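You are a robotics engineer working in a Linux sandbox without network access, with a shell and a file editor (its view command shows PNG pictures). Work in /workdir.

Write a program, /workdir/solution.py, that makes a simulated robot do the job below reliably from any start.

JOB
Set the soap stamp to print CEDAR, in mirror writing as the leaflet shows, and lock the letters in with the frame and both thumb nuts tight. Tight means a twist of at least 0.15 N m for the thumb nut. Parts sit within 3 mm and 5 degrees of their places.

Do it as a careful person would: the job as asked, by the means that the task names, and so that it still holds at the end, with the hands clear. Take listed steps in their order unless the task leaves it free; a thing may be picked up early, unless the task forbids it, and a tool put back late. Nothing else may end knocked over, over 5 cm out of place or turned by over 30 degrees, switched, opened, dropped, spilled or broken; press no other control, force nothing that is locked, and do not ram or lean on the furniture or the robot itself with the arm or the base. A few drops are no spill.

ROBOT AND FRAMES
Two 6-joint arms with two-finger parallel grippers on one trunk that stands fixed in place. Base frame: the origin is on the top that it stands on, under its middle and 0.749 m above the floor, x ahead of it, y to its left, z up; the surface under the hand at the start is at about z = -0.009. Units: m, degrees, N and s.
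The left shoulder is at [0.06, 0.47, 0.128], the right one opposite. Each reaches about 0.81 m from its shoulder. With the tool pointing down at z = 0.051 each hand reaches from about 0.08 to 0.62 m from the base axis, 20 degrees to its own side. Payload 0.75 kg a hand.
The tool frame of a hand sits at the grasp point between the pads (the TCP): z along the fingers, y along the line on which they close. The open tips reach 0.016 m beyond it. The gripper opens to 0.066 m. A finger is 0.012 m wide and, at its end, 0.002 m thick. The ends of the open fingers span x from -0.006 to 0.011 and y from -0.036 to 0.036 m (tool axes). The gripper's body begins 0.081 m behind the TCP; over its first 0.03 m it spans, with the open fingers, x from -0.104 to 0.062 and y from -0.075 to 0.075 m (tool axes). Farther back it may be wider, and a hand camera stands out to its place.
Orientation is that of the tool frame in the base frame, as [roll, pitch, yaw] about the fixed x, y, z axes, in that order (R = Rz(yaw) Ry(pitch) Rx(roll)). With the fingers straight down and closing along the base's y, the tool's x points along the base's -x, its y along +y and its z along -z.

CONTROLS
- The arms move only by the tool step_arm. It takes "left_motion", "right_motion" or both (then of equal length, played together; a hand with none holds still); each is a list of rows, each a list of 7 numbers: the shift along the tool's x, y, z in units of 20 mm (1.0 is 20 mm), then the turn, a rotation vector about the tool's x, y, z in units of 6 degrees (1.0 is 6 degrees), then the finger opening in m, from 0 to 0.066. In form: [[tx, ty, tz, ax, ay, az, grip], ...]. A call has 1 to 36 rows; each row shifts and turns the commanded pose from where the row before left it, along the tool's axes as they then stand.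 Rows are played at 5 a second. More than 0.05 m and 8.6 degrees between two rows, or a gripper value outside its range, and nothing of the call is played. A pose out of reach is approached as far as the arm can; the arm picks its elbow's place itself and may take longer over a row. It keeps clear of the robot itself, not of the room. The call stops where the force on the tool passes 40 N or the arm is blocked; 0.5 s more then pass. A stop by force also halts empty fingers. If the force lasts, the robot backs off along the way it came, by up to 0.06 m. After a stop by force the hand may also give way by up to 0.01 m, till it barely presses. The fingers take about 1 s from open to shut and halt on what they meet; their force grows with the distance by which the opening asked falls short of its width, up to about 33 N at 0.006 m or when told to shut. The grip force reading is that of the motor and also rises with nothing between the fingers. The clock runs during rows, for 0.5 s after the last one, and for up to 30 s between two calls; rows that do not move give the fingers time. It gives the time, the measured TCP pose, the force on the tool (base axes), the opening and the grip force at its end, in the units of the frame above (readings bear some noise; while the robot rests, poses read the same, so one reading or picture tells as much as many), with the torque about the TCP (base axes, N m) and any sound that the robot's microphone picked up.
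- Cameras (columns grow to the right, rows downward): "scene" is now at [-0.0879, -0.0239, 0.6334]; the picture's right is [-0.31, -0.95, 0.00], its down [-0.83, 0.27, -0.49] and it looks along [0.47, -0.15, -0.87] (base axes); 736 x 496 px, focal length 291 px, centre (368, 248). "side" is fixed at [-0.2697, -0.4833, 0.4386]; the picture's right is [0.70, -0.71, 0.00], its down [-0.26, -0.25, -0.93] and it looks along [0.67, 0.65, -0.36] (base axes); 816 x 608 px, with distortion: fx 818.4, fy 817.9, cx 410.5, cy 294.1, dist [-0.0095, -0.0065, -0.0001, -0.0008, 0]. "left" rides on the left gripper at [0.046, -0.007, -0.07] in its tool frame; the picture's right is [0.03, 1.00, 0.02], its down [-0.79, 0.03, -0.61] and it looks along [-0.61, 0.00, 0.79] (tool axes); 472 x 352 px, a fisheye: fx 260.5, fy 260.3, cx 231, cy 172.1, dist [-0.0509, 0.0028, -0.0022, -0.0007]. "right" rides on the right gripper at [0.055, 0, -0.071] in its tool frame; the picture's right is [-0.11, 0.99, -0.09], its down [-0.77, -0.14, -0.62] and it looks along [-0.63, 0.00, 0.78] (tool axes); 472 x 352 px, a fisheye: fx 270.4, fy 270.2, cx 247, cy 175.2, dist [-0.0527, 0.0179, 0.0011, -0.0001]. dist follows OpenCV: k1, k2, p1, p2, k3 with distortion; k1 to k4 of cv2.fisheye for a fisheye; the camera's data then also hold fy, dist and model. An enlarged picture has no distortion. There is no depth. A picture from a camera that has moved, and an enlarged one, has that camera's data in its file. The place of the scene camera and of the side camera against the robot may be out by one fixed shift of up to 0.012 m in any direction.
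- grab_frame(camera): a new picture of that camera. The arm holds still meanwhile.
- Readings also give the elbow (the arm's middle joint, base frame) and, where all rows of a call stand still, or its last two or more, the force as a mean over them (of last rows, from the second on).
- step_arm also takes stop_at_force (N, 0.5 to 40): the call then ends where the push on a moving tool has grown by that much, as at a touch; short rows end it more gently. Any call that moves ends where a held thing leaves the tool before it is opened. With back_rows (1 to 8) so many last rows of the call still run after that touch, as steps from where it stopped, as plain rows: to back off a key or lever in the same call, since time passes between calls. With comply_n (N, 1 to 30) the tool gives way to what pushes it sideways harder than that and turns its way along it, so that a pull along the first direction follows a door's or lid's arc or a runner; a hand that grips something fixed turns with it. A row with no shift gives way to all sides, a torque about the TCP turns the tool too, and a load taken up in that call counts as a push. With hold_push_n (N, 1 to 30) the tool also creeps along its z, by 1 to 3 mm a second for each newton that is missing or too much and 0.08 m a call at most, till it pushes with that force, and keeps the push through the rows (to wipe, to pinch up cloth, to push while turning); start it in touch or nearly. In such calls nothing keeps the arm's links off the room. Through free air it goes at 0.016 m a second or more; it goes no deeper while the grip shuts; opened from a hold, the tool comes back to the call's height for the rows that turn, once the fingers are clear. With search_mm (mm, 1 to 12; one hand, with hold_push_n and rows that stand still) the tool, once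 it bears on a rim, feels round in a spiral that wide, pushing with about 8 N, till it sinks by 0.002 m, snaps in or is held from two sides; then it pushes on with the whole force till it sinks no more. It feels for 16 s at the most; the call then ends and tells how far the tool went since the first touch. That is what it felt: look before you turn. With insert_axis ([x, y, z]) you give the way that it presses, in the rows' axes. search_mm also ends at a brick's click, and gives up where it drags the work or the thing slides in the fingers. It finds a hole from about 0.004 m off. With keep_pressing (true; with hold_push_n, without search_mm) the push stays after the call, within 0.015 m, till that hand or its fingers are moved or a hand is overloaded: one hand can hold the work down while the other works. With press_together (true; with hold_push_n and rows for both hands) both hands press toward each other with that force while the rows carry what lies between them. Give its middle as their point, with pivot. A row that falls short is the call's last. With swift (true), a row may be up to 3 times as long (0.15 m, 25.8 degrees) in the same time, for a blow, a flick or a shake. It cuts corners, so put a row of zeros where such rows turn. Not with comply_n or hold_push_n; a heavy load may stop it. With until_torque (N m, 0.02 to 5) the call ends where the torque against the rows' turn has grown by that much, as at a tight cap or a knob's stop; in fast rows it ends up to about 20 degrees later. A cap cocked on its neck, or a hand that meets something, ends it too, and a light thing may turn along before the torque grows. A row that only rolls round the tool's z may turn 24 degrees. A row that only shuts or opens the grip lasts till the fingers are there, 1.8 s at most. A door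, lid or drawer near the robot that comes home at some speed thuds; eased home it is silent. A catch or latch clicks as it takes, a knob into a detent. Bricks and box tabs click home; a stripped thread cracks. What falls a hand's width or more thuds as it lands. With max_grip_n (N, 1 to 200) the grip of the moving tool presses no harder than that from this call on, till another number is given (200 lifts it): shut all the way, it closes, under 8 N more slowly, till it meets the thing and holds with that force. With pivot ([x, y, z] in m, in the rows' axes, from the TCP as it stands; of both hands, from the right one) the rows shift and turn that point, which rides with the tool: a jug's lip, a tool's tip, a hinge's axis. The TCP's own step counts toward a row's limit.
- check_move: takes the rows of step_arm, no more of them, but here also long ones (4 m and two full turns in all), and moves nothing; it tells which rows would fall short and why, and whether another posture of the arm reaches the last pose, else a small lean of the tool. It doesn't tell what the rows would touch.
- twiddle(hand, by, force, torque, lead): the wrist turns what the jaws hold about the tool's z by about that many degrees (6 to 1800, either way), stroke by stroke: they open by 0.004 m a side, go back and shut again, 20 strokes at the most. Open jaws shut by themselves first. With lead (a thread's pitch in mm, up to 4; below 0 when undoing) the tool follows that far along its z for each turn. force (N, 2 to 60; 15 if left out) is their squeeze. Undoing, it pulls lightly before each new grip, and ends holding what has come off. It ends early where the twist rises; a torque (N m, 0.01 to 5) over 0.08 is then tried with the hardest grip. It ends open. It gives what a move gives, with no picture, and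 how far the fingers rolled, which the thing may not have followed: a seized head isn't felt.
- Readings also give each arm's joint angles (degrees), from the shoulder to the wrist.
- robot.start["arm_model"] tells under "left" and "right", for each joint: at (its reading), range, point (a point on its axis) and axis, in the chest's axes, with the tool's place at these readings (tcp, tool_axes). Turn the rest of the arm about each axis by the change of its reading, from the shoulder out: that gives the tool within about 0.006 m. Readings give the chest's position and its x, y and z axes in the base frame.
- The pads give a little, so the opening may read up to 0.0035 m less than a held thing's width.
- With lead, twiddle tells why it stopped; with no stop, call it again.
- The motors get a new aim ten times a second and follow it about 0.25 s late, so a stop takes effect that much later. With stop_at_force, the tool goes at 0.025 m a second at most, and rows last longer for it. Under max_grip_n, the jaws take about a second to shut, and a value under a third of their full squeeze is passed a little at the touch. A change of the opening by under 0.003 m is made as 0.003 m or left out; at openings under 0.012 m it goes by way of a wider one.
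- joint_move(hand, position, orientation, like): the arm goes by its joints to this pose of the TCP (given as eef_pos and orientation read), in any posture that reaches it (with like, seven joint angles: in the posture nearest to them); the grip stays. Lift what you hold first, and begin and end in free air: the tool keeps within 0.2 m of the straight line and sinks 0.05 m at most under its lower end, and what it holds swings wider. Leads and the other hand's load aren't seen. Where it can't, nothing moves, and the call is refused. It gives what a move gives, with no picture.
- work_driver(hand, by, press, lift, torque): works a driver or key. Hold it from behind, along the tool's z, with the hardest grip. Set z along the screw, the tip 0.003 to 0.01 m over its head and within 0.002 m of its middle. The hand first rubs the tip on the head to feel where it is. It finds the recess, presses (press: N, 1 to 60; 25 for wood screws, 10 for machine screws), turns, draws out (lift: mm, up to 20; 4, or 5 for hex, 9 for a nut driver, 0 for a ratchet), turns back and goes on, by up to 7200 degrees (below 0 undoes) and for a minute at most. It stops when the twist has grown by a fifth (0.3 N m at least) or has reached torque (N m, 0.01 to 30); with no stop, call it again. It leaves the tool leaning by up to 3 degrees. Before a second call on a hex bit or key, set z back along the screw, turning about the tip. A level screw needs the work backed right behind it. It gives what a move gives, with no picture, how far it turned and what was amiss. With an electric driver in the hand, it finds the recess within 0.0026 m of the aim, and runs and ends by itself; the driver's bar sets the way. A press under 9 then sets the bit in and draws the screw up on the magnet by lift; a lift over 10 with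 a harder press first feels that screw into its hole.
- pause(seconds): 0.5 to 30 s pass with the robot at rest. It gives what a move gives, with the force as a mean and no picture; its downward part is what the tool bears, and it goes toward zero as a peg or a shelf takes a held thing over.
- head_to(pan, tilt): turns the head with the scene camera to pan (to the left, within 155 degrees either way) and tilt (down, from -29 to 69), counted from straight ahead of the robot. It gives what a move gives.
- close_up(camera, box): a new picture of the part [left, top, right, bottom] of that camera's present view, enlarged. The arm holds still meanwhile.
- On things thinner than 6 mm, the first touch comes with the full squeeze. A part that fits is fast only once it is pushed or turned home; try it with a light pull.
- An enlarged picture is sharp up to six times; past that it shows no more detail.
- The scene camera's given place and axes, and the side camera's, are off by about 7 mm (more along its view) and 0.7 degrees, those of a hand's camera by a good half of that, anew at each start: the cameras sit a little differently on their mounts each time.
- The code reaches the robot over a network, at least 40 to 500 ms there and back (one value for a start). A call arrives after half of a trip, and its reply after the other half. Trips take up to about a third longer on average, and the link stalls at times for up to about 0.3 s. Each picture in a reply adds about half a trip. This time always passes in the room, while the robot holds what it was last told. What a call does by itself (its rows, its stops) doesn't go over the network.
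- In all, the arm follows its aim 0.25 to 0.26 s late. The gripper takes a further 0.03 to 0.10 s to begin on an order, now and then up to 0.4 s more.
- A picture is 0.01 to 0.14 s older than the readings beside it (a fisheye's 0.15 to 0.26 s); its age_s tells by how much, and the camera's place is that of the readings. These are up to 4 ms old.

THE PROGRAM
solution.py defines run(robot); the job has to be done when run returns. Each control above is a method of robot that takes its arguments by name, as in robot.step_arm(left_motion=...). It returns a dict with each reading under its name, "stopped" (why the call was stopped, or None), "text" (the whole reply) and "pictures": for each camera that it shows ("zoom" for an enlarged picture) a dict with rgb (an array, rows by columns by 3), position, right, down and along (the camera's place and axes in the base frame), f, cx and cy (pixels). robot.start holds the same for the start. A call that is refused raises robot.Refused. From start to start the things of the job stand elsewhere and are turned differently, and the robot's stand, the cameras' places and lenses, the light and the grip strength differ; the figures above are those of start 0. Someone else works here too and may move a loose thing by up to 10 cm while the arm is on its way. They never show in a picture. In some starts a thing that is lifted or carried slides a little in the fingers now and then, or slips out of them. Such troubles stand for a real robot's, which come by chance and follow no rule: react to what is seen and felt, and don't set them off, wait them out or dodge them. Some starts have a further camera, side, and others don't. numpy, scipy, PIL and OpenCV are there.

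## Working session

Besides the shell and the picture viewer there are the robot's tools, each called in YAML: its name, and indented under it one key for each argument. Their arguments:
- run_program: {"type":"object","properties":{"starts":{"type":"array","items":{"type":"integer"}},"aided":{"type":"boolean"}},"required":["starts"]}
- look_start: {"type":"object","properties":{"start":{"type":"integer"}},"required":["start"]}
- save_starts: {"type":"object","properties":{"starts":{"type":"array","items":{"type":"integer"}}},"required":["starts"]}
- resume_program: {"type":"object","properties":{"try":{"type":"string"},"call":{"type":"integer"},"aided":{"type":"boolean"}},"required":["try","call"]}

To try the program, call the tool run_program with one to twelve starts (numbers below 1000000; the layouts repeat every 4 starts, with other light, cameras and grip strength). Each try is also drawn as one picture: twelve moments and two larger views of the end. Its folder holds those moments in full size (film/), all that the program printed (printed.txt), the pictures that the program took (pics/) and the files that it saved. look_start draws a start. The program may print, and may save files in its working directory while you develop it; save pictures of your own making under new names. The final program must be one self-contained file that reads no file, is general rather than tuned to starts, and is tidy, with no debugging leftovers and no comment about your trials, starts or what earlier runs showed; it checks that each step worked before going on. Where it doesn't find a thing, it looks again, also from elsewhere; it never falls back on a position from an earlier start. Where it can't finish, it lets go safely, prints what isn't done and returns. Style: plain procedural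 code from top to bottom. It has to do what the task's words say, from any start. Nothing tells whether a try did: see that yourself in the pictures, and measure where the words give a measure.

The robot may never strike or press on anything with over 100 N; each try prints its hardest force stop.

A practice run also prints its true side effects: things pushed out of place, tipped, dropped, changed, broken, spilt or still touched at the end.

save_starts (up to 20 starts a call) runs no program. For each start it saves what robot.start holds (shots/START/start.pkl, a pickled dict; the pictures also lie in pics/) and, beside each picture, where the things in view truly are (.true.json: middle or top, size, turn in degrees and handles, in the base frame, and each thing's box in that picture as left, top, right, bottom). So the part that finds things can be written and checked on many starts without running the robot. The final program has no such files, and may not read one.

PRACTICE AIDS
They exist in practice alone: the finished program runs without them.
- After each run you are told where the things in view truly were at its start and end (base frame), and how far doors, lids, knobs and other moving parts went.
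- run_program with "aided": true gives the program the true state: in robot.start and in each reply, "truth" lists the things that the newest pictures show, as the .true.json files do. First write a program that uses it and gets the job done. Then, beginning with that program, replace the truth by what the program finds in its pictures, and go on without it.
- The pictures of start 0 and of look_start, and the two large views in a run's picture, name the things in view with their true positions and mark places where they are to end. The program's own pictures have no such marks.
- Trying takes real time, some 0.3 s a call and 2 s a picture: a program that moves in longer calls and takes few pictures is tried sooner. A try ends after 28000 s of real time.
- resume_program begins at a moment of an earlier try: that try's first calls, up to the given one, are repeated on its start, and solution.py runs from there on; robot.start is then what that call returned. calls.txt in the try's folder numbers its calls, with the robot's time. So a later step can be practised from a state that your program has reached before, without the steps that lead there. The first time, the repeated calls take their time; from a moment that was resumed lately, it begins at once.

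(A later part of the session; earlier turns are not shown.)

```bash
cd /workdir && cat src/d_look.py
```

```text
# ---------------------------------------------------------------- looking

def scene_spots(points):
    lens = world["lens"]
    local = carry(inv(world["scene"]), np.array(points, float))
    return local[:, :2] / local[:, 2:] * lens["f"] + [lens["cx"], lens["cy"]]


def scene_camera(robot, middles, zoom):
    """Enlarged pictures of the scene camera round these pixels."""
    size = np.array(world["lens"]["rgb"].shape[1::-1])
    half, views = np.ceil(size / zoom / 2), []
    for middle in middles:
        middle = np.clip(np.round(middle), half, size - half)
        reply = robot.close_up(camera="scene", box=[int(v) for v in (*(middle - half), *(middle + half))])
        views.append(prepare(reply["pictures"]["zoom"]))
    return {"pose": world["scene"], "views": views, "fingers": []}


def scan(robot, middle, zoom, count):
    """A square of so many by so many overlapping scene pictures round a point."""
    step = 0.78 * np.array(world["lens"]["rgb"].shape[1::-1]) / zoom
    tiles = np.array(list(itertools.product(range(count), repeat=2))) - (count - 1) / 2
    return scene_camera(robot, scene_spots([middle]) + tiles * step, zoom)


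def close_ups(robot, names):
    """Fully enlarged scene pictures that together show these parts."""
    room, tiles = np.array(world["lens"]["rgb"].shape[1::-1]) / 5.6 - 8, []
    for name in sorted(names, key=lambda name: parts[name][1, 3]):
        spots = scene_spots(corners_of(name, parts[name]))
        for k, tile in enumerate(tiles):
            if (np.ptp(np.r_[tile, spots], axis=0) < room).all():
                tiles[k] = np.r_[tile, spots]
                break
        else:
            tiles.append(spots)
    return scene_camera(robot, [(tile.min(0) + tile.max(0)) / 2 for tile in tiles], 5.6)


def flat_spread(name, shift=2.0):
    return np.array([shift, shift, 0, 0, 0, 0 if name in NUTS else 2.5 * shift if name in LETTERS else shift])


def over_holder(place):
    return (abs((inv(parts["holder"]) @ place)[:2, 3]) < sized((HOLDER_X, HOLDER_Y))).all()


def discover(camera, name, floor=0.0):
    """The best place on the board for an upright part, of those that look like it and are not taken."""
    best = (0.0, None)
    for score, place in candidates(camera, name, floor, 8 if name in NUTS else 3):
        taken = any(kind(other) == kind(name) and norm((there - place)[:2, 3]) < sized(11)
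                    for other, there in parts.items())
        if not (taken or over_holder(place) or place[0, 3] > world["far edge"]):
            place, confirmed = fit_part(camera, name, place, flat_spread(name, 2.5))
            if confirmed > 0.6 and score > 0.5:
                best = max(best, (score + confirmed, place), key=first)
    return best


def find_kit(robot, pan, down):
    """Find all parts with the scene camera, and that camera's pose over the board."""
    parts.clear()
    world["far edge"] = np.inf
    take_readings(robot.head_to(pan=pan, tilt=down))
    take_readings(robot.pause(seconds=1))
    world["lens"] = robot.grab_frame(camera="scene")["pictures"]["scene"]
    world["scene"] = stated_pose(world["lens"])
    world["eye"] = eye = world["scene"][:3, 3].copy()
    camera, fits = scan(robot, (300, 0, 0), 2.2, 1), []
    for world["scale"] in (0.88, 0.98, 1.08, 1.18, 1.3):
        for score, place in candidates(camera, "holder", count=1):
            place, confirmed = fit_part(camera, "holder", place, [12, 6, 20, 0, 0, 2], tries=2000)
            ratio = eye[2] / (eye[2] - place[2, 3])
            place[:3, 3] = eye + ratio * (place[:3, 3] - eye)
            fits.append((confirmed + score, world["scale"] * ratio, place))
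    if not fits:
        return False
    _, world["scale"], parts["holder"] = max(fits, key=first)
    camera = scan(robot, parts["holder"][:3, 3] + (35, 0, 0), 4.6, 2)
    for name in ("frame",) + NUTS + tuple(LETTERS):
        _, place = discover(camera, name, 7.5 * (name == "frame"))
        if place is not None:
            parts[name] = place
    fit_together(camera, {name: [10, 10, 3 * (name == "frame"), 0, 0, 5] for name in parts}, [0, 0, 40, 2, 2, 0],
                 (6, 6, 5, 4, 3, 3, 2, 2))
    world["scene"] = camera["pose"]
    for name in list(parts):
        if support(camera, visible_edges(camera, name, parts[name])) < 0.65:
            del parts[name]
    return all(name in parts for name in ("holder", "frame") + NUTS + tuple(WORD))


def hand_camera(robot, arm, half=118):
    """An enlarged picture of what lies at and below the fingertips."""
    lens = arm["lens"]
    top = max(0, int(lens["cy"]) - 172)
    corners = [int(lens["cx"]) - half, top, int(lens["cx"]) + half, min(top + 2 * half, len(lens["rgb"]))]
    view = prepare(robot.close_up(camera=arm["hand"], box=corners)["pictures"]["zoom"])
    return {"pose": tool_now(arm) @ camera_seat(arm), "views": [view],
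            "fingers": finger_frames(inv(camera_seat(arm)), arm["gap"])}


def within_reach(arm, position, radius):
    out = position[:2] - arm["points"][0, :2]
    return np.r_[arm["points"][0, :2] + out * min(1, radius / norm(out)), position[2]]


def fly_over(robot, arm, middle, views):
    """Pictures of a point from a few sides, each with the arm's joint readings and finger gap."""
    arm.update(part="finger", grip=np.eye(4), opening=50.0)
    shots = []
    for (x, y, z), angle in views:
        position = within_reach(arm, middle + (x, y * arm["side"], z), 520)
        move(robot, arm, pointing_down(position, angle * arm["side"]), rest=3)
        shots.append((arm["joints"], arm["gap"], hand_camera(robot, arm, 140)))
    return shots


def calibrate(robot, arm):
    """Learn where a hand's camera sits and how the arm's joint readings are off."""
    shots = fly_over(robot, arm, parts["holder"][:3, 3], KIT_VIEWS)
    gap = np.mean([gap for _, gap, _ in shots])
    edges = np.concatenate([moved_edges(frame, shapes["finger"]["edges"]) for frame in finger_frames(np.eye(4), gap)])
    camera = {"pose": arm["seat"], "views": [shot["views"][0] for _, _, shot in shots]}
    tip, spread = np.array([PAD_X, 0, TIP]), np.array([4, 4, 4, 0.25, 0.25, 0.25])
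    camera["pose"] = inv(search(camera, edges, tip, spread, 3000)) @ camera["pose"]
    arm["seat"] = camera["pose"] = inv(align(camera, edges, tip, spread)) @ camera["pose"]
    if support(camera, edges) < 0.6:
        raise Setback(f"the {arm['hand']} camera does not show its fingers clearly")
    good = 0
    for arm["joints"], _, camera in shots:
        camera.update(pose=tool_now(arm) @ camera_seat(arm), fingers=finger_frames(inv(camera_seat(arm)), gap))
        spread = np.array([3, 3, 3, 0.7, 0.7, 0.7] if good else [8, 8, 8, 3, 3, 3])
        if fit_camera(camera, parts, tool_now(arm)[:3, 3], spread, 2000 if good else 10000) > 0.65:
            learn(arm, camera["pose"])
            good += 1
    if good < 3:
        raise Setback(f"the {arm['hand']} camera does not show the kit where the scene camera does")


def settle_scale():
    """Give the map the true size that the arms' travel has shown."""
    ratio = 1 / (1 + world["errors"][6] / 100)
    shift = world["eye"] * (ratio - 1)
    for frame in [*parts.values(), world["scene"]]:
        frame[:3, 3] = frame[:3, 3] * ratio - shift * (1, 1, 0)
    world["scale"] *= ratio
    world["errors"][2] += shift[2]
    world["errors"][6] = 0
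    world["doubt"] -= np.outer(world["doubt"][6], world["doubt"][6]) / world["doubt"][6, 6]


def get_ready(robot, attempt):
    forget_calibration(robot)
    if not find_kit(robot, (0, 12, -12)[attempt % 3], (58, 52)[attempt % 2]):
        raise Setback("not all parts were found")
    for arm in arms.values():
        calibrate(robot, arm)
        park(robot, arm)
    settle_scale()
    world["first places"] = {name: place.copy() for name, place in parts.items()}
    world["far edge"] = max(place[0, 3] for place in parts.values()) + 110  # the leaflet stands beyond


def on_holder(name):
    return inv(parts["holder"]) @ parts[name]


def resting():
    return [name for name in parts if all(arm["held"] != name for arm in arms.values())]


def stamp():
    """The holder and the parts that rest on it."""
    return [name for name in resting() if over_holder(parts[name])]


def see_held(camera, arm):
    """Measure how the held part sits in the fingers; tells whether it is seen there."""
    name, tool = arm["held"], tool_now(arm)
    for shift, turn, tries in ((1.5, 2.5, 600), (4, 6, 4000), (4, 14, 12000)):
        place, confirmed = fit_part(camera, name, grip_now(arm), np.repeat([shift, turn], 3),
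                                    carry(tool, np.array([PAD_X, 0, TIP])), tries)
        if confirmed > 0.65:
            parts[name], arm["grip"] = place, inv(tool) @ place
            return True
    return False


def look(robot, arm, names, least=0.6):
    """Take a picture with a hand's camera, and from it the hand's pose against these parts."""
    camera = hand_camera(robot, arm)
    if arm["held"] and not see_held(camera, arm):
        raise Setback(f"{arm['held']} is not seen in the fingers")
    tip, fits = carry(tool_now(arm), np.array([PAD_X, 0, TIP])), []
    for shift, tries in ((1.5, 800), (4.5, 4000)):
        trial = dict(camera)
        fits.append((fit_camera(trial, names, tip, np.array([shift, shift, 1.5, 0.1, 0.1, 0.4 * shift]), tries), trial))
        if fits[-1][0] > 0.8:
            break
    confirmed, fitted = max(fits, key=first)
    if confirmed < least:
        raise Setback(f"{names[0]} is not where it was")
    arm["trim"] = fitted["pose"] @ inv(camera["pose"]) @ arm["trim"]
    return fitted


def refit(camera, name, shift):
    """Follow a part that may have slid by about so much."""
    place, confirmed = fit_part(camera, name, parts[name], flat_spread(name, shift))
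    if confirmed > 0.6:
        parts[name] = place


def inspect(robot, arm):
    """Measure the hand and the parts on the holder against the holder itself."""
    camera = look(robot, arm, stamp(), 0.45)
    rough = camera["pose"]
    fit_together(camera, {name: flat_spread(name, 0.3) for name in stamp()[1:]} | {"holder": np.zeros(6)},
                 [0.5, 0.5, 0.5, 0.1, 0.1, 0.3], (4, 4, 3, 2, 2))
    arm["trim"] = camera["pose"] @ inv(rough) @ arm["trim"]
    for name in stamp()[1:]:
        refit(camera, name, 0.8)


def sight(robot, arm, name):
    """Measure a loose part from close by."""
    camera, doubt = hand_camera(robot, arm), 2 if tilt(parts[name]) > 3 else 0.2
    for spread, tries in (([1.5, 1.5, 1.2, doubt, doubt, 2], 800), ([5, 5, 6, 4, 4, 6], 6000)):
        spread[5] *= name not in NUTS or doubt > 1
        place, confirmed = fit_part(camera, name, parts[name], spread, tries=tries)
        if confirmed > 0.7:
            parts[name] = place
            return
    lose(name, "is not where it was")


# ---------------------------------------------------------------- seeking what has moved or fallen

def views_from_above(robot, arm, middle, views):
    cameras = [camera for _, _, camera in fly_over(robot, arm, middle, views)]
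    park(robot, arm)
    for camera in cameras:
        trial = dict(camera)
        if fit_camera(trial, resting(), middle, np.array([2, 2, 1.5, 0.1, 0.1, 0.5]), 800) > 0.6:
            camera["pose"] = trial["pose"]
    return cameras


def free_arms():
    return [arm for arm in arms.values() if not arm["held"]]


def wider_views(robot):
    """Ever wider pictures of the table, then those of the hands from above."""
    middle = world["first places"]["holder"][:3, 3]
    for zoom, count in ((4.6, 2), (4.2, 3)):
        yield scan(robot, middle + (35, 0, 0), zoom, count)
    for arm in free_arms():
        yield from views_from_above(robot, arm, middle, KIT_VIEWS)


def fit_stamp(camera, guess, shift):
    """How well the pictures show the holder and all that is on it near a guessed place, and that place."""
    old = parts["holder"]
    trial = dict(camera, pose=old @ inv(guess) @ camera["pose"])
    confirmed = fit_camera(trial, stamp(), old[:3, 3], flat_spread("holder", shift), 1000)
    return confirmed, camera["pose"] @ inv(trial["pose"]) @ old


def follow_stamp(robot, camera):
    """Move the holder on the map, with all that is on it, to where it is seen."""
    old = parts["holder"]
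    best = fit_stamp(camera, old, 2.5)
    for k, wider in enumerate(wider_views(robot) if best[0] < 0.75 else ()):
        guesses = [place @ spin(angle) for _, place in candidates(wider, "holder") for angle in (0, 180)]
        guesses += [laid_flat(place @ inv(on_holder(letter)), 0) for letter in stamp() if letter in WORD
                    for _, place in candidates(wider, letter, float(sized(POCKET_FLOOR)), 1)]
        for guess in guesses:
            if guess[:3, 0] @ old[:3, 0] > 0 and guess[0, 3] < world["far edge"]:
                best = max(best, fit_stamp(wider, guess, 3), key=first)
        if best[0] > (0.45 if k else 0.75):
            break
    if best[0] < 0.45:
        raise Setback("the holder is not found")
    parts.update({name: best[1] @ on_holder(name) for name in stamp()})


def missing():
    return [name for name in world["first places"] if name not in parts]


def find_upright(camera, name):
    floors = [0.0, world["first places"][name][2, 3]] if name == "frame" else [0.0]
    merit, place = max((discover(camera, name, floor) for floor in floors), key=first)
    if merit > 1.4:
        parts[name] = place


def fit_from_sides(cameras, name, place):
    """How well these cameras' pictures confirm a part near this pose, and the pose that they give."""
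    for tries in (300, 0):
        supports = []
        for camera in cameras:
            place, confirmed = fit_part(camera, name, place, np.repeat([1, 3] if tries else [0.3, 0.5], 3),
                                        corners_of(name, place).mean(0), tries)
            supports.append(confirmed)
    return np.mean(supports), place


def identify_stray(cameras, name, middle):
    """Put on the map a missing part of this one's kind that lies near a point, any way up."""
    fits = []
    for cover, place in outline_fits(cameras, name, middle):
        if name not in LETTERS and place[2, 2] < 0:
            place = place @ about(sized(shapes[name]["corners"].mean(0)), np.array([0, 0, 0, 180, 0, 0]))
        confirmed, place = fit_from_sides(cameras[1:], name, place)
        fits.append((confirmed + cover / 2, place))
    place = max(fits, key=first)[1]
    confirmed, place, name = max([(*fit_from_sides(cameras[1:], other, place @ spin(angle)), other)
                                  for other in missing() if kind(other) == kind(name) for angle in (0, 180)], key=first)
    if confirmed > 0.6:
        parts[name] = place if tilt(place) > 3 else laid_flat(place, place[2, 3])
    return confirmed > 0.6


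def find_stray(robot, camera, name):
    """Look closely at fresh patches of a part's colour."""
    patches = [place[:3, 3] for _, place in colour_patches(camera, name) if 100 < place[0, 3] < world["far edge"]]
    for middle in patches[:2]:
        arm = min(free_arms(), key=lambda arm: norm(middle - arm["points"][0]))
        cameras = [scan(robot, middle, 5.6, 1)] + views_from_above(robot, arm, middle, PART_VIEWS)
        if identify_stray(cameras, name, middle):
            return


def seek(robot):
    """Search for the missing parts, first upright on the board, then lying anyhow."""
    for camera in wider_views(robot) if missing() else ():
        for name in missing():
            find_upright(camera, name)
        for name in missing():
            find_stray(robot, camera, name)
        if not missing():
            return


def survey(robot, locked=()):
    """Check with the scene camera that each part that can move is where it was, and seek those that are not."""
    for name in resting():
        if tilt(parts[name]) > 5:
            del parts[name]
    camera, old = close_ups(robot, resting()), parts["holder"]
    follow_stamp(robot, camera)
    if norm(difference(parts["holder"], old)) > 3:
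        camera = close_ups(robot, resting())
    unsure = [name for name in resting()[1:] if name not in locked]
    seek(robot)
    sought = missing()
    for name in unsure:
        place, confirmed = fit_part(camera, name, parts[name], flat_spread(name, 1.5))
        if confirmed < 0.65 and len(visible_edges(camera, name, parts[name])) > 25:
            del parts[name]
        elif name not in stamp() or norm(difference(place, parts[name])[:2]) > 2:
            parts[name] = place
    if missing() != sought:
        seek(robot)
    for name in missing():
        if name in STEPS:
            raise Setback(f"{name} is not found")
        del world["first places"][name]
```

```bash
cd /workdir && cat src/e_plan.py
```

```text
# ---------------------------------------------------------------- choosing a hand and a hold
# A hold is a dict with a part, its grip (its pose in the tool's frame) and its width between the pads.

def hand_points(gap):
    """Points on the fingers and, with a margin, on the gripper's body and the camera, in the tool's frame."""
    points = [(x, side * y, TIP - back) for side in (1, -1) for back in (0, 5, 10, 16, 24, 33, 43)
              for x in np.linspace(-1.5 - 0.36 * back, 8.3 + 0.2 * back, 4)
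              for y in gap / 2 + np.linspace(0.1 * back, 1.5 + 0.45 * back, 3)]
    points += itertools.product(np.linspace(-104, 62, 12), np.linspace(-75, 75, 11), [-77])
    points += itertools.product((45, 75), (-25, -8, 8, 25), [-66])
    return np.array(points)


def distance(points, name, place):
    """How far these points stay from a part; below zero inside it."""
    local = carry(inv(scaled(place)), points)
    return sized(min((local @ solid[:, :3].T + solid[:, 3]).max(1).min() for solid in shapes[name]["solids"]))


def clearance(points, besides):
    return min(distance(points, name, parts[name]) for name in resting() if name != besides)


def at_carry_height(name, place):
    return up(sized(POCKET_FLOOR + LETTER_TOP) + 10 - lowest(name, place)) @ place


def effort(arm, hold, place):
    """How awkward it is to hold a part so at this place; infinite where it cannot be done."""
    name, tool = hold["part"], place @ inv(hold["grip"])
    lean = 180 - tilt(tool)
    if lean > LEAN + 1:
        return np.inf
    points = carry(tool, hand_points(hold["width"] + 9))
    if points[:, 2].min() < min(0, lowest(name, place)) - 0.3:
        return np.inf
    high = joints_for(arm, at_carry_height(name, place) @ inv(hold["grip"]))
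    if high is None or high[2] < 31 or abs(high[5]) > 167 - NUT_TURN * (name in NUTS) or joints_for(arm, tool) is None:
        return np.inf
    room = min(clearance(points, name), world["far edge"] + 30 - points[:, 0].max())
    return (max(0, 70 - high[2]) / 20 + max(0, 6 - room) ** 2 / 8 + 2 * max(0, -room) + lean / 10
            + abs(high[5]) / 300 - 0.3 * tool[0, 0])


def easiest(arm, hold, places):
    return min([(effort(arm, hold, place), place) for place in places], key=first)


def likenesses(name, place):
    """The poses in which a part is as good as in this one."""
    return [place @ spin(a) for a in range(0, 360, {"block": 360, "frame": 180, "nut": 20}[kind(name)])]


def usual_hold(name, lean=0, flip=0):
    """The hold from above with which a part is put in its place."""
    half, height = {"block": (BLOCK_Y, sized(BLOCK_TOP) - 9.5), "nut": (NUT_R, sized(NUT_TOP) - 7.5),
                    "frame": (FRAME_Y, max(-1, 1.5 - max(0, parts[name][2, 3])))}[kind(name)]
    grip = pose((1 if name in NUTS else PAD_X, 0, TIP), (0, lean, 0)) @ inv(pointing_down((0, 0, height), flip))
    return {"part": name, "grip": grip, "width": 2 * sized(half)}


def other_holds(name):
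    """Holds from all sides, each with a cost for being shallow."""
    holds = []
    for (turn, point, half, depths), flip, angle in itertools.product(HOLDS[kind(name)], (0, 180), range(5, 360, 10)):
        for rank, depth in enumerate(depths):
            grip = pose((PAD_X, 0, TIP - depth), (0, angle, 0)) @ spin(flip) @ pose(turn=turn) @ pose(-sized(point))
            if distance(hand_points(2 * sized(half)), name, grip) > -1:
                holds.append((1.5 * rank, {"part": name, "grip": grip, "width": 2 * sized(half)}))
    return holds


def free_spots(name, near):
    """Poses on the board with room for this part and the fingers; near tells how handy a point is."""
    places = world["first places"]
    if name == "frame":
        return likenesses(name, places[name])
    points = np.concatenate([corners_of(each, places[each])[:, :2] for each in places])
    outline = ConvexHull(points).equations
    spots = [np.array([x, y, 0]) for x, y in itertools.product(*map(np.arange, points.min(0), points.max(0), (10, 10)))
             if (outline @ (x, y, 1) < 0).all()
             and (abs(carry(inv(places["frame"]), np.array([x, y, 0]))[:2]) > sized((FRAME_X + 20, FRAME_Y + 35))).any()]
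    rated = [(-near(spot) - 20 * max(0, sized(NUT_R) + 22 - clearance(spot + [[0, 0, 6]], name)), pose(spot))
             for spot in spots]
    return [spot @ spin(angle) for _, spot in best_apart(rated, 4, 35) for angle in range(0, 360, 30)]


def overreach(arm, hold, point):
    """Roughly how far a point lies beyond the arm's easy reach with this hold."""
    return norm(point[:2] - arm["points"][0, :2]) - 520 - 200 * min(0.4, norm(hold["grip"][2, :2]))


def stance(hold):
    """The cost and pose of the best way to leave a held part at the origin: so near to upright that it drops
    upright, or else on a side."""
    name, options = hold["part"], []
    rests, slack = [(0, (0, 0, 0)), (0, (180, 0, 0))], 55
    if name in LETTERS:
        rests[1:] = [(8, (0, 90, 0)), (8, (0, -90, 0)), (9, (100, 0, 0)), (9, (-100, 0, 0))]
        slack = 20 + 12 * abs(hold["grip"][1, 0])
    for cost, turn in rests:
        tool = pose(turn=turn) @ inv(hold["grip"])
        excess, axis = max(0, 180 - tilt(tool) - LEAN), np.cross(tool[:3, 2], (0, 0, -1))
        place = pose(turn=excess * axis / (norm(axis) + 1e-9)) @ pose(turn=turn)
        options.append((cost + excess / 8 + max(0, excess - slack), up(-lowest(name, place)) @ place))
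    return min(options, key=first)


def spot_aside(arm, hold):
    """The cost and pose of the handiest free spot for a held part; on its side, it must be easy to stand up."""
    name, (cost, lie) = hold["part"], stance(hold)
    spots = free_spots(name, lambda at: norm(at - parts["holder"][:3, 3]) / 2 + max(0, 90 + overreach(arm, hold, at)))
    options = sorted([(cost + effort(arm, hold, spot @ lie), spot @ lie) for spot in spots], key=first)
    if name in LETTERS and tilt(lie) > 45:
        raising = [each for shallow, each in other_holds(name) if not shallow and stance(each)[0] < 5]
        options = [(cost + min(20, *[effort(arm, each, spot) for each in raising]), spot) for cost, spot in options]
    return min(options, key=first)


def ways_aside(name):
    """Ways to bring a part to a free spot, upright if that can be done in one go."""
    takes = []
    for arm, (cost, hold) in itertools.product(arms.values(), [(-1, usual_hold(name))] + other_holds(name)):
        taking, start = easiest(arm, hold, likenesses(name, parts[name]))
        takes.append((cost + taking + 1.5 * random.random(), arm, hold, start))
    ways = []
    for taking, arm, hold, start in sorted(takes, key=lambda take: take[0] + stance(take[2])[0])[:6]:
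        leaving, spot = spot_aside(arm, hold)
        ways.append((taking + leaving, arm, hold, start, spot))
    return ways


def ways_to(name, goals):
    """Ways to bring a part to one of these goals, or to a free spot from which a second hold does; none where
    it is hemmed in."""
    legs = []
    for arm, flip, lean in itertools.product(arms.values(), (0, 180)[:1 + (name in LETTERS)], (0, 12, -12, 24, -24)):
        hold = usual_hold(name, lean, flip)
        (taking, start), (leaving, goal) = easiest(arm, hold, likenesses(name, parts[name])), easiest(arm, hold, goals)
        legs.append((taking, leaving + (np.inf if name in NUTS and lean else abs(lean) / 15), arm, hold, start, goal))
    ways = [(taking + leaving, *way) for taking, leaving, *way in legs if taking < 7]
    _, leaving, taker, last_hold, _, _ = min(legs, key=lambda leg: leg[1])
    for taking, _, giver, hold, start, _ in sorted(legs, key=first):
        if taking < 7 and taking + leaving + 5 < min(map(first, ways)):
            spots = free_spots(name, lambda at: max(overreach(giver, hold, at), overreach(taker, last_hold, at)))
            ways += [(taking + leaving + 2 + effort(giver, hold, spot)
                      + easiest(taker, last_hold, likenesses(name, spot)[::3])[0], giver, hold, start, spot)
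                     for spot in spots]
    return [way for way in ways if way[0] < np.inf]


def plan(name, goals):
    """The arm, hold, start and end of the easiest next move of a part towards these goals, or else aside."""
    cost, *way = min(goals and ways_to(name, goals) or ways_aside(name), key=first)
    if cost == np.inf:
        lose(name, "is out of both hands' reach")
    return way


def plan_in_place(name, places):
    """The arm, hold and pose with which a part is best worked on where it is."""
    holds = [usual_hold(name, lean, flip) for lean in ((0,) if name in NUTS else (0, 12, -12)) for flip in (0, 180)]
    cost, place, arm, hold = min([(*easiest(arm, hold, places), arm, hold)
                                  for arm in arms.values() for hold in holds], key=first)
    if cost == np.inf:
        raise Setback(f"{name} is out of both hands' reach")
    return arm, hold, place
```

```bash
cd /workdir && cat src/f_job.py
```

```text
# ---------------------------------------------------------------- taking and leaving parts

def travel(robot, arm, place):
    arm["trim"] = np.eye(4)
    move(robot, arm, max(place, at_carry_height(arm["part"], place), key=lambda each: each[2, 3]), rest=2)


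def rise(robot, arm):
    """Go straight up till the hand and its load clear all parts."""
    start = grip_now(arm)
    needed = at_carry_height(arm["part"], start)[2, 3] - start[2, 3]
    for lift in (12, 30, needed):
        if 6 < lift <= needed:
            move(robot, arm, up(lift) @ start, pace=8.0 if lift <= 30 else 15.0)


def reach_round(robot, arm, hold):
    """Bring the open fingers along their length to both sides of a part."""
    def short_by(length):
        return parts[name] @ inv(grip) @ up(-length) @ grip

    name, grip, width = hold["part"], hold["grip"], hold["width"]
    arm.update(hold, opening=min(66, width + 14))
    over = TIP - corners_of(name, grip)[:, 2].min() + 8
    travel(robot, arm, short_by(over + 20))
    for length in (over, 3):
        if is_seated(name):
            inspect(robot, arm)
        else:
            sight(robot, arm, name)
        arm["opening"] = min(66, width + np.clip(clearance(carry(parts[name] @ inv(grip), hand_points(width)), name), 9, 14))
        move(robot, arm, short_by(length), pace=8.0)
        settle(robot, arm, short_by(length), [3, 3, 6, 2, 2, 2], run_up=False, tries=3)


def close_on(robot, arm):
    name = arm["part"]
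    if settle(robot, arm, parts[name], [0.6 if name in NUTS else 1.0, 1.0, 1.4, 0.8, 0.8, 1.0], tries=10) > 3:
        raise Setback(f"the fingers do not get round {name}")
    set_fingers(robot, arm, 0, max_grip_n=18 if name in NUTS else 25)
    if not -5 < arm["gap"] - arm["width"] < 2:
        lose(name, "did not come between the fingers as it should")
    arm["held"] = name


def let_go(robot, arm, height):
    """Leave the held part to rest at this height, and rise from it."""
    parts[arm["part"]], arm["held"] = laid_flat(grip_now(arm), height), None
    set_fingers(robot, arm, arm["gap"] + 10)
    rise(robot, arm)


def put_down(robot, arm, spot):
    """Leave the held part on a free spot; the next survey finds how it has come to rest."""
    travel(robot, arm, spot)
    planned = arm["grip"]
    see_held(hand_camera(robot, arm), arm)
    if 180 - tilt(spot @ inv(arm["grip"])) > LEAN + 2:
        floor, spot = lowest(arm["part"], spot), spot @ inv(planned) @ arm["grip"]
        spot = up(floor - lowest(arm["part"], spot)) @ spot
    move(robot, arm, up(9) @ spot, pace=8.0)
    settle(robot, arm, up(9) @ spot, [4, 4, 4, 1.5, 1.5, 3], run_up=False, tries=3)
    sink(robot, arm, spot[2, 3] - 1.5)
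    let_go(robot, arm, 0)
    del parts[arm["part"]]


def withdraw(robot, arm):
    if not arm["parked"] and "part" in arm:
        if not arm["held"] and arm["opening"] == 0:
            set_fingers(robot, arm, arm["gap"] + 10)
        rise(robot, arm)
        here = tool_now(arm)[:3, 3]
        joints = joints_for(arm, pose(within_reach(arm, here + (0, 0, 50), 480) - here) @ tool_now(arm))
        turn_joints(robot, arm, -8 * np.eye(6)[1] if joints is None else joints - arm["joints"])
    park(robot, arm)
    check_held(arm)


# ---------------------------------------------------------------- the steps of the leaflet

def seat(x, z, y=0.0):
    return parts["holder"] @ pose(sized((x, y, z)))


def slot(letter):
    return (2 - WORD.index(letter)) * LETTER_PITCH


def goals_of(name):
    if name in LETTERS:
        return [seat(slot(name), POCKET_FLOOR) if name in WORD else world["first places"][name]]
    if name == "frame":
        return likenesses(name, seat(0, FRAME_SEAT))
    own, other = (on_holder(nut)[0, 3] * (1 + 100 * is_seated(nut)) for nut in sorted(NUTS, key=name.__ne__))
    return [seat(np.sign(own - other) * STUD_X, STUD_TOP) @ spin(angle + NUT_TURN / 2) for angle in (0, 180)]


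def is_seated(name, slack=2.3):
    """Whether a part is at its place, within so many mm; for a nut, anywhere on a stud."""
    if name not in resting():
        return False
    if name in NUTS:
        return norm(abs(on_holder(name)[:2, 3]) - sized((STUD_X, 0))) < 0.7 * slack and tilt(parts[name]) < 2 * slack
    misses = [difference(parts[name], goal) for goal in goals_of(name)]
    return any(norm(miss[:3]) < slack and norm(miss[3:]) < 1.75 * slack for miss in misses)


def row_extent(letters):
    """The lowest and highest x and y of these blocks' bodies on the holder, in kit units."""
    body = sized(box((-BLOCK_X, BLOCK_X), (-BLOCK_Y, BLOCK_Y), (0,))[0])
    corners = np.concatenate([carry(on_holder(letter), body) for letter in letters])[:, :2] / sized(1)
    return np.array([corners.min(0), corners.max(0)])


def locked():
    """The parts that can no longer leave their places."""
    names = [*WORD] if is_seated("frame") else []
    return [*WORD, "frame", *world["tight"]] if "frame" in parts and any(map(is_seated, NUTS)) else names


def is_done(name):
    """Whether a part needs no more work; till the frame is on, a letter also has to be in line with its window."""
    if name in locked() or name in NUTS:
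        return name in locked()
    if name in WORD:
        return is_seated(name) and (abs(row_extent(name)) < (WINDOW_X - 0.2, WINDOW_Y - 0.4)).all()
    return is_seated(name) if name == "frame" else name not in world["first places"] or is_seated(name, 10)


def next_to_neighbour(letter):
    """The x on the holder at which a block touches the one before it, in kit units."""
    before = WORD[:WORD.index(letter)]
    return on_holder(before[-1])[0, 3] / sized(1) - 2 * BLOCK_X if before else slot(letter)


def enter_pocket(robot, arm, letter):
    """Lower a block into the mouth of the pocket, clear of its neighbour."""
    travel(robot, arm, seat(slot(letter) - 3, 0))
    look(robot, arm, stamp())
    x = next_to_neighbour(letter)
    entry = max(x - 3, (x + BLOCK_X - POCKET_X) / 2)
    for z in (POCKET_FLOOR + LETTER_TOP + 3, HOLDER_TOP + 14, HOLDER_TOP + 5):
        move(robot, arm, seat(x - 3, z), pace=8.0)
        settle(robot, arm, seat(x - 3, z), [1.3, 1.5, 2.5, 1, 1, 1])
    for _ in range(4):
        look(robot, arm, stamp())
        settle(robot, arm, seat(entry, HOLDER_TOP - 1), [max(0.4, 0.35 * sized(x - entry)), 0.6, 2, 1, 1, 0.6], 5)
        if sink(robot, arm, sized(HOLDER_TOP - 3)) < 2.3:
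            return
        heave(robot, arm, 5)
    raise Setback(f"{letter} does not enter the pocket")


def set_letter(robot, arm, letter):
    """Bring a block that hangs in the pocket up to its neighbour, and leave it on the pocket's floor."""
    x = np.clip(next_to_neighbour(letter), slot(letter), slot(letter) + 0.8)
    look(robot, arm, stamp())
    settle(robot, arm, seat(x, POCKET_FLOOR), [0.5, 0.35, 2, 1, 1, 0.5], 4, run_up=False)
    if sink(robot, arm, sized(POCKET_FLOOR)) > 5:
        raise Setback(f"{letter} does not go down in the pocket")
    let_go(robot, arm, sized(POCKET_FLOOR))
    inspect(robot, arm)


def lower_frame(robot, arm, goal, slack, run_up):
    """Aim the frame from just above a pose and lower it past it; where it catches, lift it and tell so."""
    settle(robot, arm, goal, slack, 3.5, run_up, tries=10)
    sink(robot, arm, goal[2, 3] - 3.5)
    see_held(hand_camera(robot, arm), arm)
    window = carry(grip_now(arm), sized(box((-WINDOW_X, WINDOW_X), (-WINDOW_Y, WINDOW_Y), (0,))[0]))
    if window[:, 2].max() < goal[2, 3] - 1.2:
        return True
    heave(robot, arm, goal[2, 3] + 4 - grip_now(arm)[2, 3])
    return False


def set_frame(robot, arm, goal):
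    """Lower the frame's window over the row of letters, then its holes over the studs."""
    turned, tops = inv(seat(0, FRAME_SEAT)) @ goal, POCKET_FLOOR + BLOCK_TOP
    travel(robot, arm, goal)
    look(robot, arm, stamp())
    move(robot, arm, seat(0, tops + 6) @ turned, pace=8.0)
    for attempt in range(5):
        camera = look(robot, arm, stamp(), 0.45)
        for letter in WORD * (attempt > 0):
            refit(camera, letter, 0.5)
        low, high = row_extent(WORD)
        (x, y), room = (low + high) / 2, sized((WINDOW_X, WINDOW_Y) - (high - low) / 2)
        if lower_frame(robot, arm, seat(x, tops, y) @ turned, [*np.clip(0.4 * room, 0.3, 0.6), 1.5, 2, 0.8, 0.3], True):
            break
    else:
        raise Setback("the frame catches on the letters")
    if not any(lower_frame(robot, arm, seat(0, STUD_TOP - 1.5) @ turned, [0.6, 0.6, 2, 2, 0.8, 0.4], False)
               for _ in range(4)):
        raise Setback("the frame catches on the studs")
    settle(robot, arm, up(3.5) @ goal, [1, 1, 1.5, 2.5, 1.2, 1], run_up=False, tries=4)
    let_go(robot, arm, goal[2, 3])
    inspect(robot, arm)


def roll(robot, arm, angle):
    """Turn the hand clockwise about its own axis; tells the twist that the wrist then bears."""
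    way = np.sign(arm["axes"][5] @ arm["tool"][:3, 2])
    return play(robot, arm, [arm["aim"] + np.eye(6)[5] * way * angle], rest=2)[arm["hand"] + "_torque"][2]


def holds_fast(robot, arm):
    """Pull lightly at the held nut; where it stays on its stud, let go of it and tell so."""
    look(robot, arm, ["holder", "frame"], 0.5)
    start, aim, droop = grip_now(arm), arm["aim"], arm["droop"]
    for _ in range(3):
        if grip_now(arm)[2, 3] < start[2, 3] + 4.5:
            heave(robot, arm, start[2, 3] + 6 - grip_now(arm)[2, 3])
    arm["droop"] = droop
    look(robot, arm, ["holder", "frame"], 0.5)
    if grip_now(arm)[2, 3] > start[2, 3] + 2.5:
        return False
    play(robot, arm, [(aim + arm["aim"]) / 2])
    parts[arm["part"]], arm["held"] = laid_flat(start, start[2, 3]), None
    set_fingers(robot, arm, arm["width"] + 10)
    return True


def start_nut(robot, arm, goal):
    """Set the held nut on its stud and give it its first turn, till it has taken the thread."""
    travel(robot, arm, goal)
    inspect(robot, arm)
    for attempt in range(7):
        move(robot, arm, up(8) @ goal, pace=8.0)
        look(robot, arm, ["holder", "frame"])
        aim = goal @ spin(144 * attempt) @ pose((0.6 * (attempt > 1), 0, 0)) @ spin(-144 * attempt)
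        try:
            settle(robot, arm, aim, [0.5, 0.5, 1.6, 1, 1, 3], 5, tries=10)
            sink(robot, arm, goal[2, 3] - 0.5)
            roll(robot, arm, NUT_TURN)
            if holds_fast(robot, arm):
                return
        except Setback:
            arm["held"] = None  # it may hang on the thread, and must not be carried off with the stamp
            raise
    raise Setback(f"{arm['part']} does not take the thread")


def nut_gap(robot, arm, nut, goal):
    """Measure how high a nut stands above the frame."""
    camera = look(robot, arm, ["holder", "frame"])
    for height, tries in ((1, 500), (4, 3000)):
        place, confirmed = fit_part(camera, nut, laid_flat(goal, parts[nut][2, 3]), [0.4, 0.4, height, 0, 0, 0],
                                    tries=tries)
        if confirmed > 0.6 and norm((place - goal)[:2, 3]) < 1.5:
            parts[nut] = place
            return place[2, 3] - sized(FRAME_SEAT + FRAME_TOP)
    lose(nut, "is not seen on its stud")


def tighten(robot, arm, force):
    """Turn the nut on with a firm grip; tells whether it stood the twist that counts as tight."""
    opening = arm["opening"]
    set_fingers(robot, arm, 0, max_grip_n=force)
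    twists = [roll(robot, arm, angle) for angle in (6, 3, 3)]
    while len(twists) < 9 and np.mean(twists[-3:]) < TIGHT:
        twists.append(roll(robot, arm, 3))
    set_fingers(robot, arm, opening)
    return np.mean(twists[-3:]) >= TIGHT


def screw_nut(robot, arm, hold, goal):
    """Run a nut down in short strokes with a light grip, then tighten it."""
    nut = hold["part"]
    arm.update(hold, opening=hold["width"] + 10)
    wide, third = arm["opening"] / 1000, NUT_TURN / 3 / 6
    stroke = [[0] * 7] + [[0] * 5 + [third, 0]] * 3 + [[0] * 6 + [wide]] + [[0] * 5 + [-third, wide]] * 3
    gaps, force, proofs = [], 18, 0
    while len(gaps) < 6 or gaps[-1] < max(2, gaps[-6] - 0.7) and force < 32:
        gaps.append(nut_gap(robot, arm, nut, goal))
        if settle(robot, arm, parts[nut], [0.9, 0.9, 1.5, 1.2, 1.2, 2], run_up=False, tries=8) > 2.5:
            raise Setback(f"the fingers do not get round {nut}")
        if proofs or len(gaps) > 2 and gaps[-3] - 0.5 < gaps[-1] < 2:
            force += 1
            if tighten(robot, arm, min(force, 25)):
                proofs += 1
                if proofs == 2:
                    world["tight"].append(nut)
                    return
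                continue
            move(robot, arm, parts[nut])
        take_readings(robot.step_arm(**{arm["hand"] + "_motion": stroke * 4}, max_grip_n=8))
    raise Setback(f"{nut} does not come tight")


def finish_in_place(robot, name):
    """Go on with a nut that is on its stud, or straighten a block that is in the pocket."""
    if name in NUTS:
        arm, hold, parts[name] = plan_in_place(name, [laid_flat(goal, parts[name][2, 3]) for goal in goals_of(name)])
        goal = parts[name]
        reach_round(robot, arm, hold)
        screw_nut(robot, arm, hold, goal)
    else:
        arm, hold, _ = plan_in_place(name, [parts[name]])
        reach_round(robot, arm, hold)
        close_on(robot, arm)
        heave(robot, arm, 3)
        set_letter(robot, arm, name)


def bring(robot, name, goals):
    """Take a part to its place, or as far on its way as one hold allows; with no goals, to a free spot."""
    arm, hold, parts[name], end = plan(name, goals)
    final = name in STEPS and any(end is goal for goal in goals)
    if final and name == "frame":
        arm.update(hold, opening=60)
        travel(robot, arm, end)
        inspect(robot, arm)
        if name not in stamp() and not all(map(is_done, WORD)):
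            return
    reach_round(robot, arm, hold)
    on_stud = name in NUTS and is_seated(name, 8)
    close_on(robot, arm)
    if on_stud and holds_fast(robot, arm):
        return
    rise(robot, arm)
    if not final:
        put_down(robot, arm, end)
    elif name in WORD:
        enter_pocket(robot, arm, name)
        set_letter(robot, arm, name)
    elif name == "frame":
        set_frame(robot, arm, end)
    else:
        start_nut(robot, arm, end)
        screw_nut(robot, arm, hold, end)


def do_step(robot, name):
    """Work on one part, once the later parts that are in its way have been taken off the holder."""
    near = name in WORD and is_seated(name, 6)
    later = [*WORD[WORD.index(name) + 1:], "frame"] if name in WORD else []
    in_way = [each for each in later if each in stamp() and not (near and is_seated(each, 6))]
    if in_way:
        bring(robot, max(in_way[::-1], key=lambda each: not is_seated(each, 6)), [])
    elif near or name in NUTS and is_seated(name):
        finish_in_place(robot, name)
    else:
        bring(robot, name, [] if name in LETTERS and tilt(parts[name]) > 5 else goals_of(name))


def clear_hands(robot):
    """Park both arms, after laying aside what they hold."""
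    for arm in sorted(arms.values(), key=lambda arm: arm["parked"]):
        withdraw(robot, arm)
        if arm["held"]:
            try:
                survey(robot, locked())
            finally:
                put_down(robot, arm, spot_aside(arm, arm)[1])
                withdraw(robot, arm)


def run(robot):
    build_shapes()
    set_up_arms(robot)
    world["tight"], steps, setbacks = [], list(STEPS), 0
    for attempt in range(50):
        try:
            clear_hands(robot)
            if "first places" not in world:
                get_ready(robot, attempt)
            survey(robot, locked())
            steps = [name for name in parts if name not in steps and tilt(parts[name]) > 20] + steps
            if all(map(is_done, steps)):
                print("The stamp is set to CEDAR, with the frame on and both nuts tight.")
                return
            do_step(robot, next(name for name in steps if not is_done(name)))
            setbacks = 0
        except (Setback, robot.Refused) as trouble:
            print("Setback:", trouble)
            setbacks += 1
            if setbacks == 8:
                break
    try:
        clear_hands(robot)
    except (Setback, robot.Refused) as trouble:
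        print("Setback:", trouble)
    print("Not done:", ", ".join(name for name in steps if not is_done(name)) or "the last check")
```

```bash
cd /workdir && cat dev/off.py dev/t2.py dev/e8.py dev/lg.sh dev/ed.py; ls dev
```

```text
import glob, json, time, pickle, sys
from PIL import Image
for f in sorted(glob.glob('/workdir/src/*.py')): exec(compile(open(f).read(), f, 'exec'))
np.set_printoptions(precision=2, suppress=True, linewidth=200)
def load(p):
    d = json.load(open(p.replace('.png', '.json'))); d['rgb'] = np.array(Image.open(p).convert('RGB')); return d
build_shapes()
exec(open('/workdir/dev/off.py').read())
p, a, w, n = pickle.load(open(f'runs/011_start0/state_C.pkl', 'rb')); arms.update(a); world.update(w); world['tight'] = []
for shift in ((0, 0, 0), (-20, 110, 0), (30, -130, 0)):
    parts.clear(); parts.update({k: pose(shift) @ v for k, v in p.items()}); world['first places'] = dict(parts)
    for name in STEPS:
        t = time.time()
        try: arm, grip, s, e = plan(name, goals_of(name))
        except Setback as x: print(x); continue
        print(shift, name, arm['hand'], 'lean', round(180 - tilt(grip)), s[:3, 3], round(heading(s @ inv(grip))), e[:3, 3], round(heading(e @ inv(grip))), round(time.time() - t, 1))
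def tr(r): return [(t['yaw'], t['tilt'], t['centre']) for t in r.get('truth', []) if ('nut' in t['name'] and t['centre'][2] > 0.02) or 'holder' in t['name']]
def start_nut(robot, arm, nut, goal):
    h = arm['hand']
    def st(tag):
        r = DBG['last']; log('###', tag, r[h + '_contact_force'], r[h + '_torque'], arm['joints'] - arm['aim'])
        look(robot, arm, stamp()); log('   truth', tr(DBG['last']))
    travel(robot, arm, goal)
    look(robot, arm, stamp())
    move(robot, arm, up(6) @ goal, pace=8.0)
    look(robot, arm, stamp())
    settle(robot, arm, goal, [0.5, 0.5, 1.6, 1, 1, 3], 3.5)
    st('settled')
    for _ in range(3):
        depth = grip_now(arm)[2, 3] - goal[2, 3]
        if depth > 0.6:
            turn_joints(robot, arm, np.eye(6)[1] * (depth + 0.3) / -grip_rates(arm)[2, 1], pace=4.0); st('sink')
    for k in range(6):
        roll(robot, arm, 9); st('roll')
    parts[nut], arm["held"] = goal, None
    set_fingers(robot, arm, width_of(nut) + 10)
    log('   truth', tr(DBG['last']))
def screw_nut(robot, arm, nut): nut_gap(robot, arm, nut)
def run(robot):
    robot = Proxy(robot); restore('/workdir/runs/018_start4/state_290.pkl'); take_readings(robot.start)
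    do_step(robot, 'nut 1')
#!/bin/bash
# lg.sh run from to [exclude]
awk -F'[][]' -v a=$2 -v b=$3 '$2>=a && $2<=b' runs/$1/log.txt | grep -v -E "turn_joints setback|move setback|settle setback${4:+|$4}" | sed "s/droop.*//; s/the commanded pose is now the measured one//g; s/\['stopped.*//; s/  */ /g" | cut -c1-190
def sub(path, old, new):
    s=open(path).read(); assert s.count(old)==1, (path, old[:60], s.count(old)); open(path,'w').write(s.replace(old,new))
def between(path, a, b, new):
    s=open(path).read(); i=s.index(a); j=s.index(b,i) if b else len(s); open(path,'w').write(s[:i]+new+s[j:])
A,B,C,D,E,F=['src/'+n+'.py' for n in 'a_geo b_vis c_arm d_look e_plan f_job'.split()]
an6.py
an7.py
an8.py
base.py
build.sh
cal.pkl
cal.py
cal2.py
cal2_0.pkl
cal2_1.pkl
cal2_2.pkl
cal2_3.pkl
cal3.py
cal4.py
cal5.py
dbg.py
e1.py
e2.py
e3.py
e4.py
e5.py
e6.py
e7.py
e8.py
ed.py
letters.pkl
lg.sh
mont.py
off.py
pl.py
t1.py
t2.py
```

```bash
cd /workdir && ls runs | tail -30; ls runs/021_start8 | head -80 | tr '\n' ' '; df -h /workdir | tail -1; python3 -c "import pyflakes" ; python3 -c "import pylint"
```

```text
009_start0
010_start0
011_start0
012_start0
013_start0
014_start0
015_start0
016_start0
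017_start0
018_start4
018_start5
018_start6
018_start7
019_start4
020_start10
020_start11
020_start12
020_start13
020_start14
020_start15
020_start8
020_start9
021_start10
021_start11
021_start12
021_start13
021_start14
021_start15
021_start8
021_start9
calls.txt film film.png joints.pkl log.txt pics printed.txt solution.py state_112.pkl state_163.pkl state_188.pkl state_234.pkl state_31.pkl state_71.pkl v0033.jpg v0035.jpg v0043.jpg v0049.jpg v0055.jpg v0066.jpg v0073.jpg v0075.jpg v0086.jpg v0094.jpg v0099.jpg v0107.jpg v0114.jpg v0116.jpg v0124.jpg v0135.jpg v0147.jpg v0158.jpg v0165.jpg v0167.jpg v0172.jpg v0183.jpg v0190.jpg v0192.jpg v0201.jpg v0211.jpg v0217.jpg v0229.jpg v0236.jpg v0238.jpg /dev/vda        252G  4.0G   78G   5% /Traceback (most recent call last):
  File "<string>", line 1, in <module>
    import pyflakes
ModuleNotFoundError: No module named 'pyflakes'
Traceback (most recent call last):
  File "<string>", line 1, in <module>
    import pylint
ModuleNotFoundError: No module named 'pylint'
```

```bash
cd /workdir && cat > dev/lint.py <<'EOF'
import ast, builtins, glob, symtable, sys, re
src = ''.join(open(f).read() for f in sorted(glob.glob('/workdir/src/*.py')))
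tree = ast.parse(src)
top = symtable.symtable(src, 's', 'exec')
defined = {s.get_name() for s in top.get_symbols() if s.is_assigned() or s.is_imported() or s.is_namespace()}
used = {s.get_name() for s in top.get_symbols() if s.is_referenced()}
def frees(t):
    out = set()
    for c in t.get_children():
        out |= {s.get_name() for s in c.get_symbols() if s.is_free()} | frees(c)
    return out
def walk(t):
    for c in t.get_children():
        fr = frees(c)
        for s in c.get_symbols():
            n = s.get_name()
            if s.is_global() and s.is_referenced():
                used.add(n)
                if n not in defined and not hasattr(builtins, n): print('UNDEFINED', n, 'in', c.get_name())
            elif s.is_local() and not s.is_referenced() and n not in fr and n not in ('_', '.0'):
                print('unused local', n, 'in', c.get_name())
        walk(c)
walk(top)
print('unused globals', defined - used - {'run'})
funcs = {n.name: n for n in tree.body if isinstance(n, ast.FunctionDef)}
for f in funcs.values():
    stores = {n.id for n in ast.walk(f) if isinstance(n, ast.Name) and isinstance(n.ctx, ast.Store)} | {a.arg for a in f.args.args}
    for n in stores & defined: print('shadows', n, 'in', f.name)
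for n in ast.walk(tree):
    if isinstance(n, ast.Call) and isinstance(n.func, ast.Name) and n.func.id in funcs:
        a = funcs[n.func.id].args
        if any(isinstance(x, ast.Starred) for x in n.args): continue
        names = [x.arg for x in a.args]; need = len(names) - len(a.defaults)
        given = set(names[:len(n.args)]) | {k.arg for k in n.keywords if k.arg}
        if len(n.args) > len(names) or not set(names[:need]) <= given or (not a.kwarg and given - set(names)): print('ARITY', n.func.id, n.lineno)
for i, l in enumerate(src.split('\n'), 1):
    if len(l) > 120: print('long', i, len(l), l.strip()[:60])
print(len(src.split('\n')), 'lines')
EOF
python3 dev/lint.py
```

```text
unused local x in rectangle
unused local y in rectangle
unused local z in rectangle
unused local spacing in rectangle
unused local x in uprights
unused local y in uprights
unused local low in uprights
unused local high in uprights
unused local x in walls
unused local y in walls
unused local inner_x in walls
unused local inner_y in walls
unused local zs in walls
unused local tool in finger_frames
unused local gap in finger_frames
unused local camera in all_edges
unused local plan in candidates
unused local sight in candidates
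unused local arm in grip_rates
unused local locked in survey
unused local gap in hand_points
unused local arm in easiest
unused local hold in easiest
unused local place in likenesses
unused local near in free_spots
unused local outline in free_spots
unused local cost in spot_aside
unused local raising in spot_aside
unused local places in plan_in_place
unused local holds in plan_in_place
unused local own in goals_of
unused local other in goals_of
unused local body in row_extent
unused globals set()
shadows sight in visible_edges
shadows plan in likeness
shadows plan in read_letters
shadows plan in candidates
shadows sight in candidates
shadows plan in colour_patches
shadows roll in joints_for
shadows first in play
shadows first in turn_joints
shadows locked in survey
long 1378 121 and (abs(carry(inv(places["frame"]), np.array([x, y, 0]))[:2
long 1496 125 arm["opening"] = min(66, width + np.clip(clearance(carry(par
1851 lines
```

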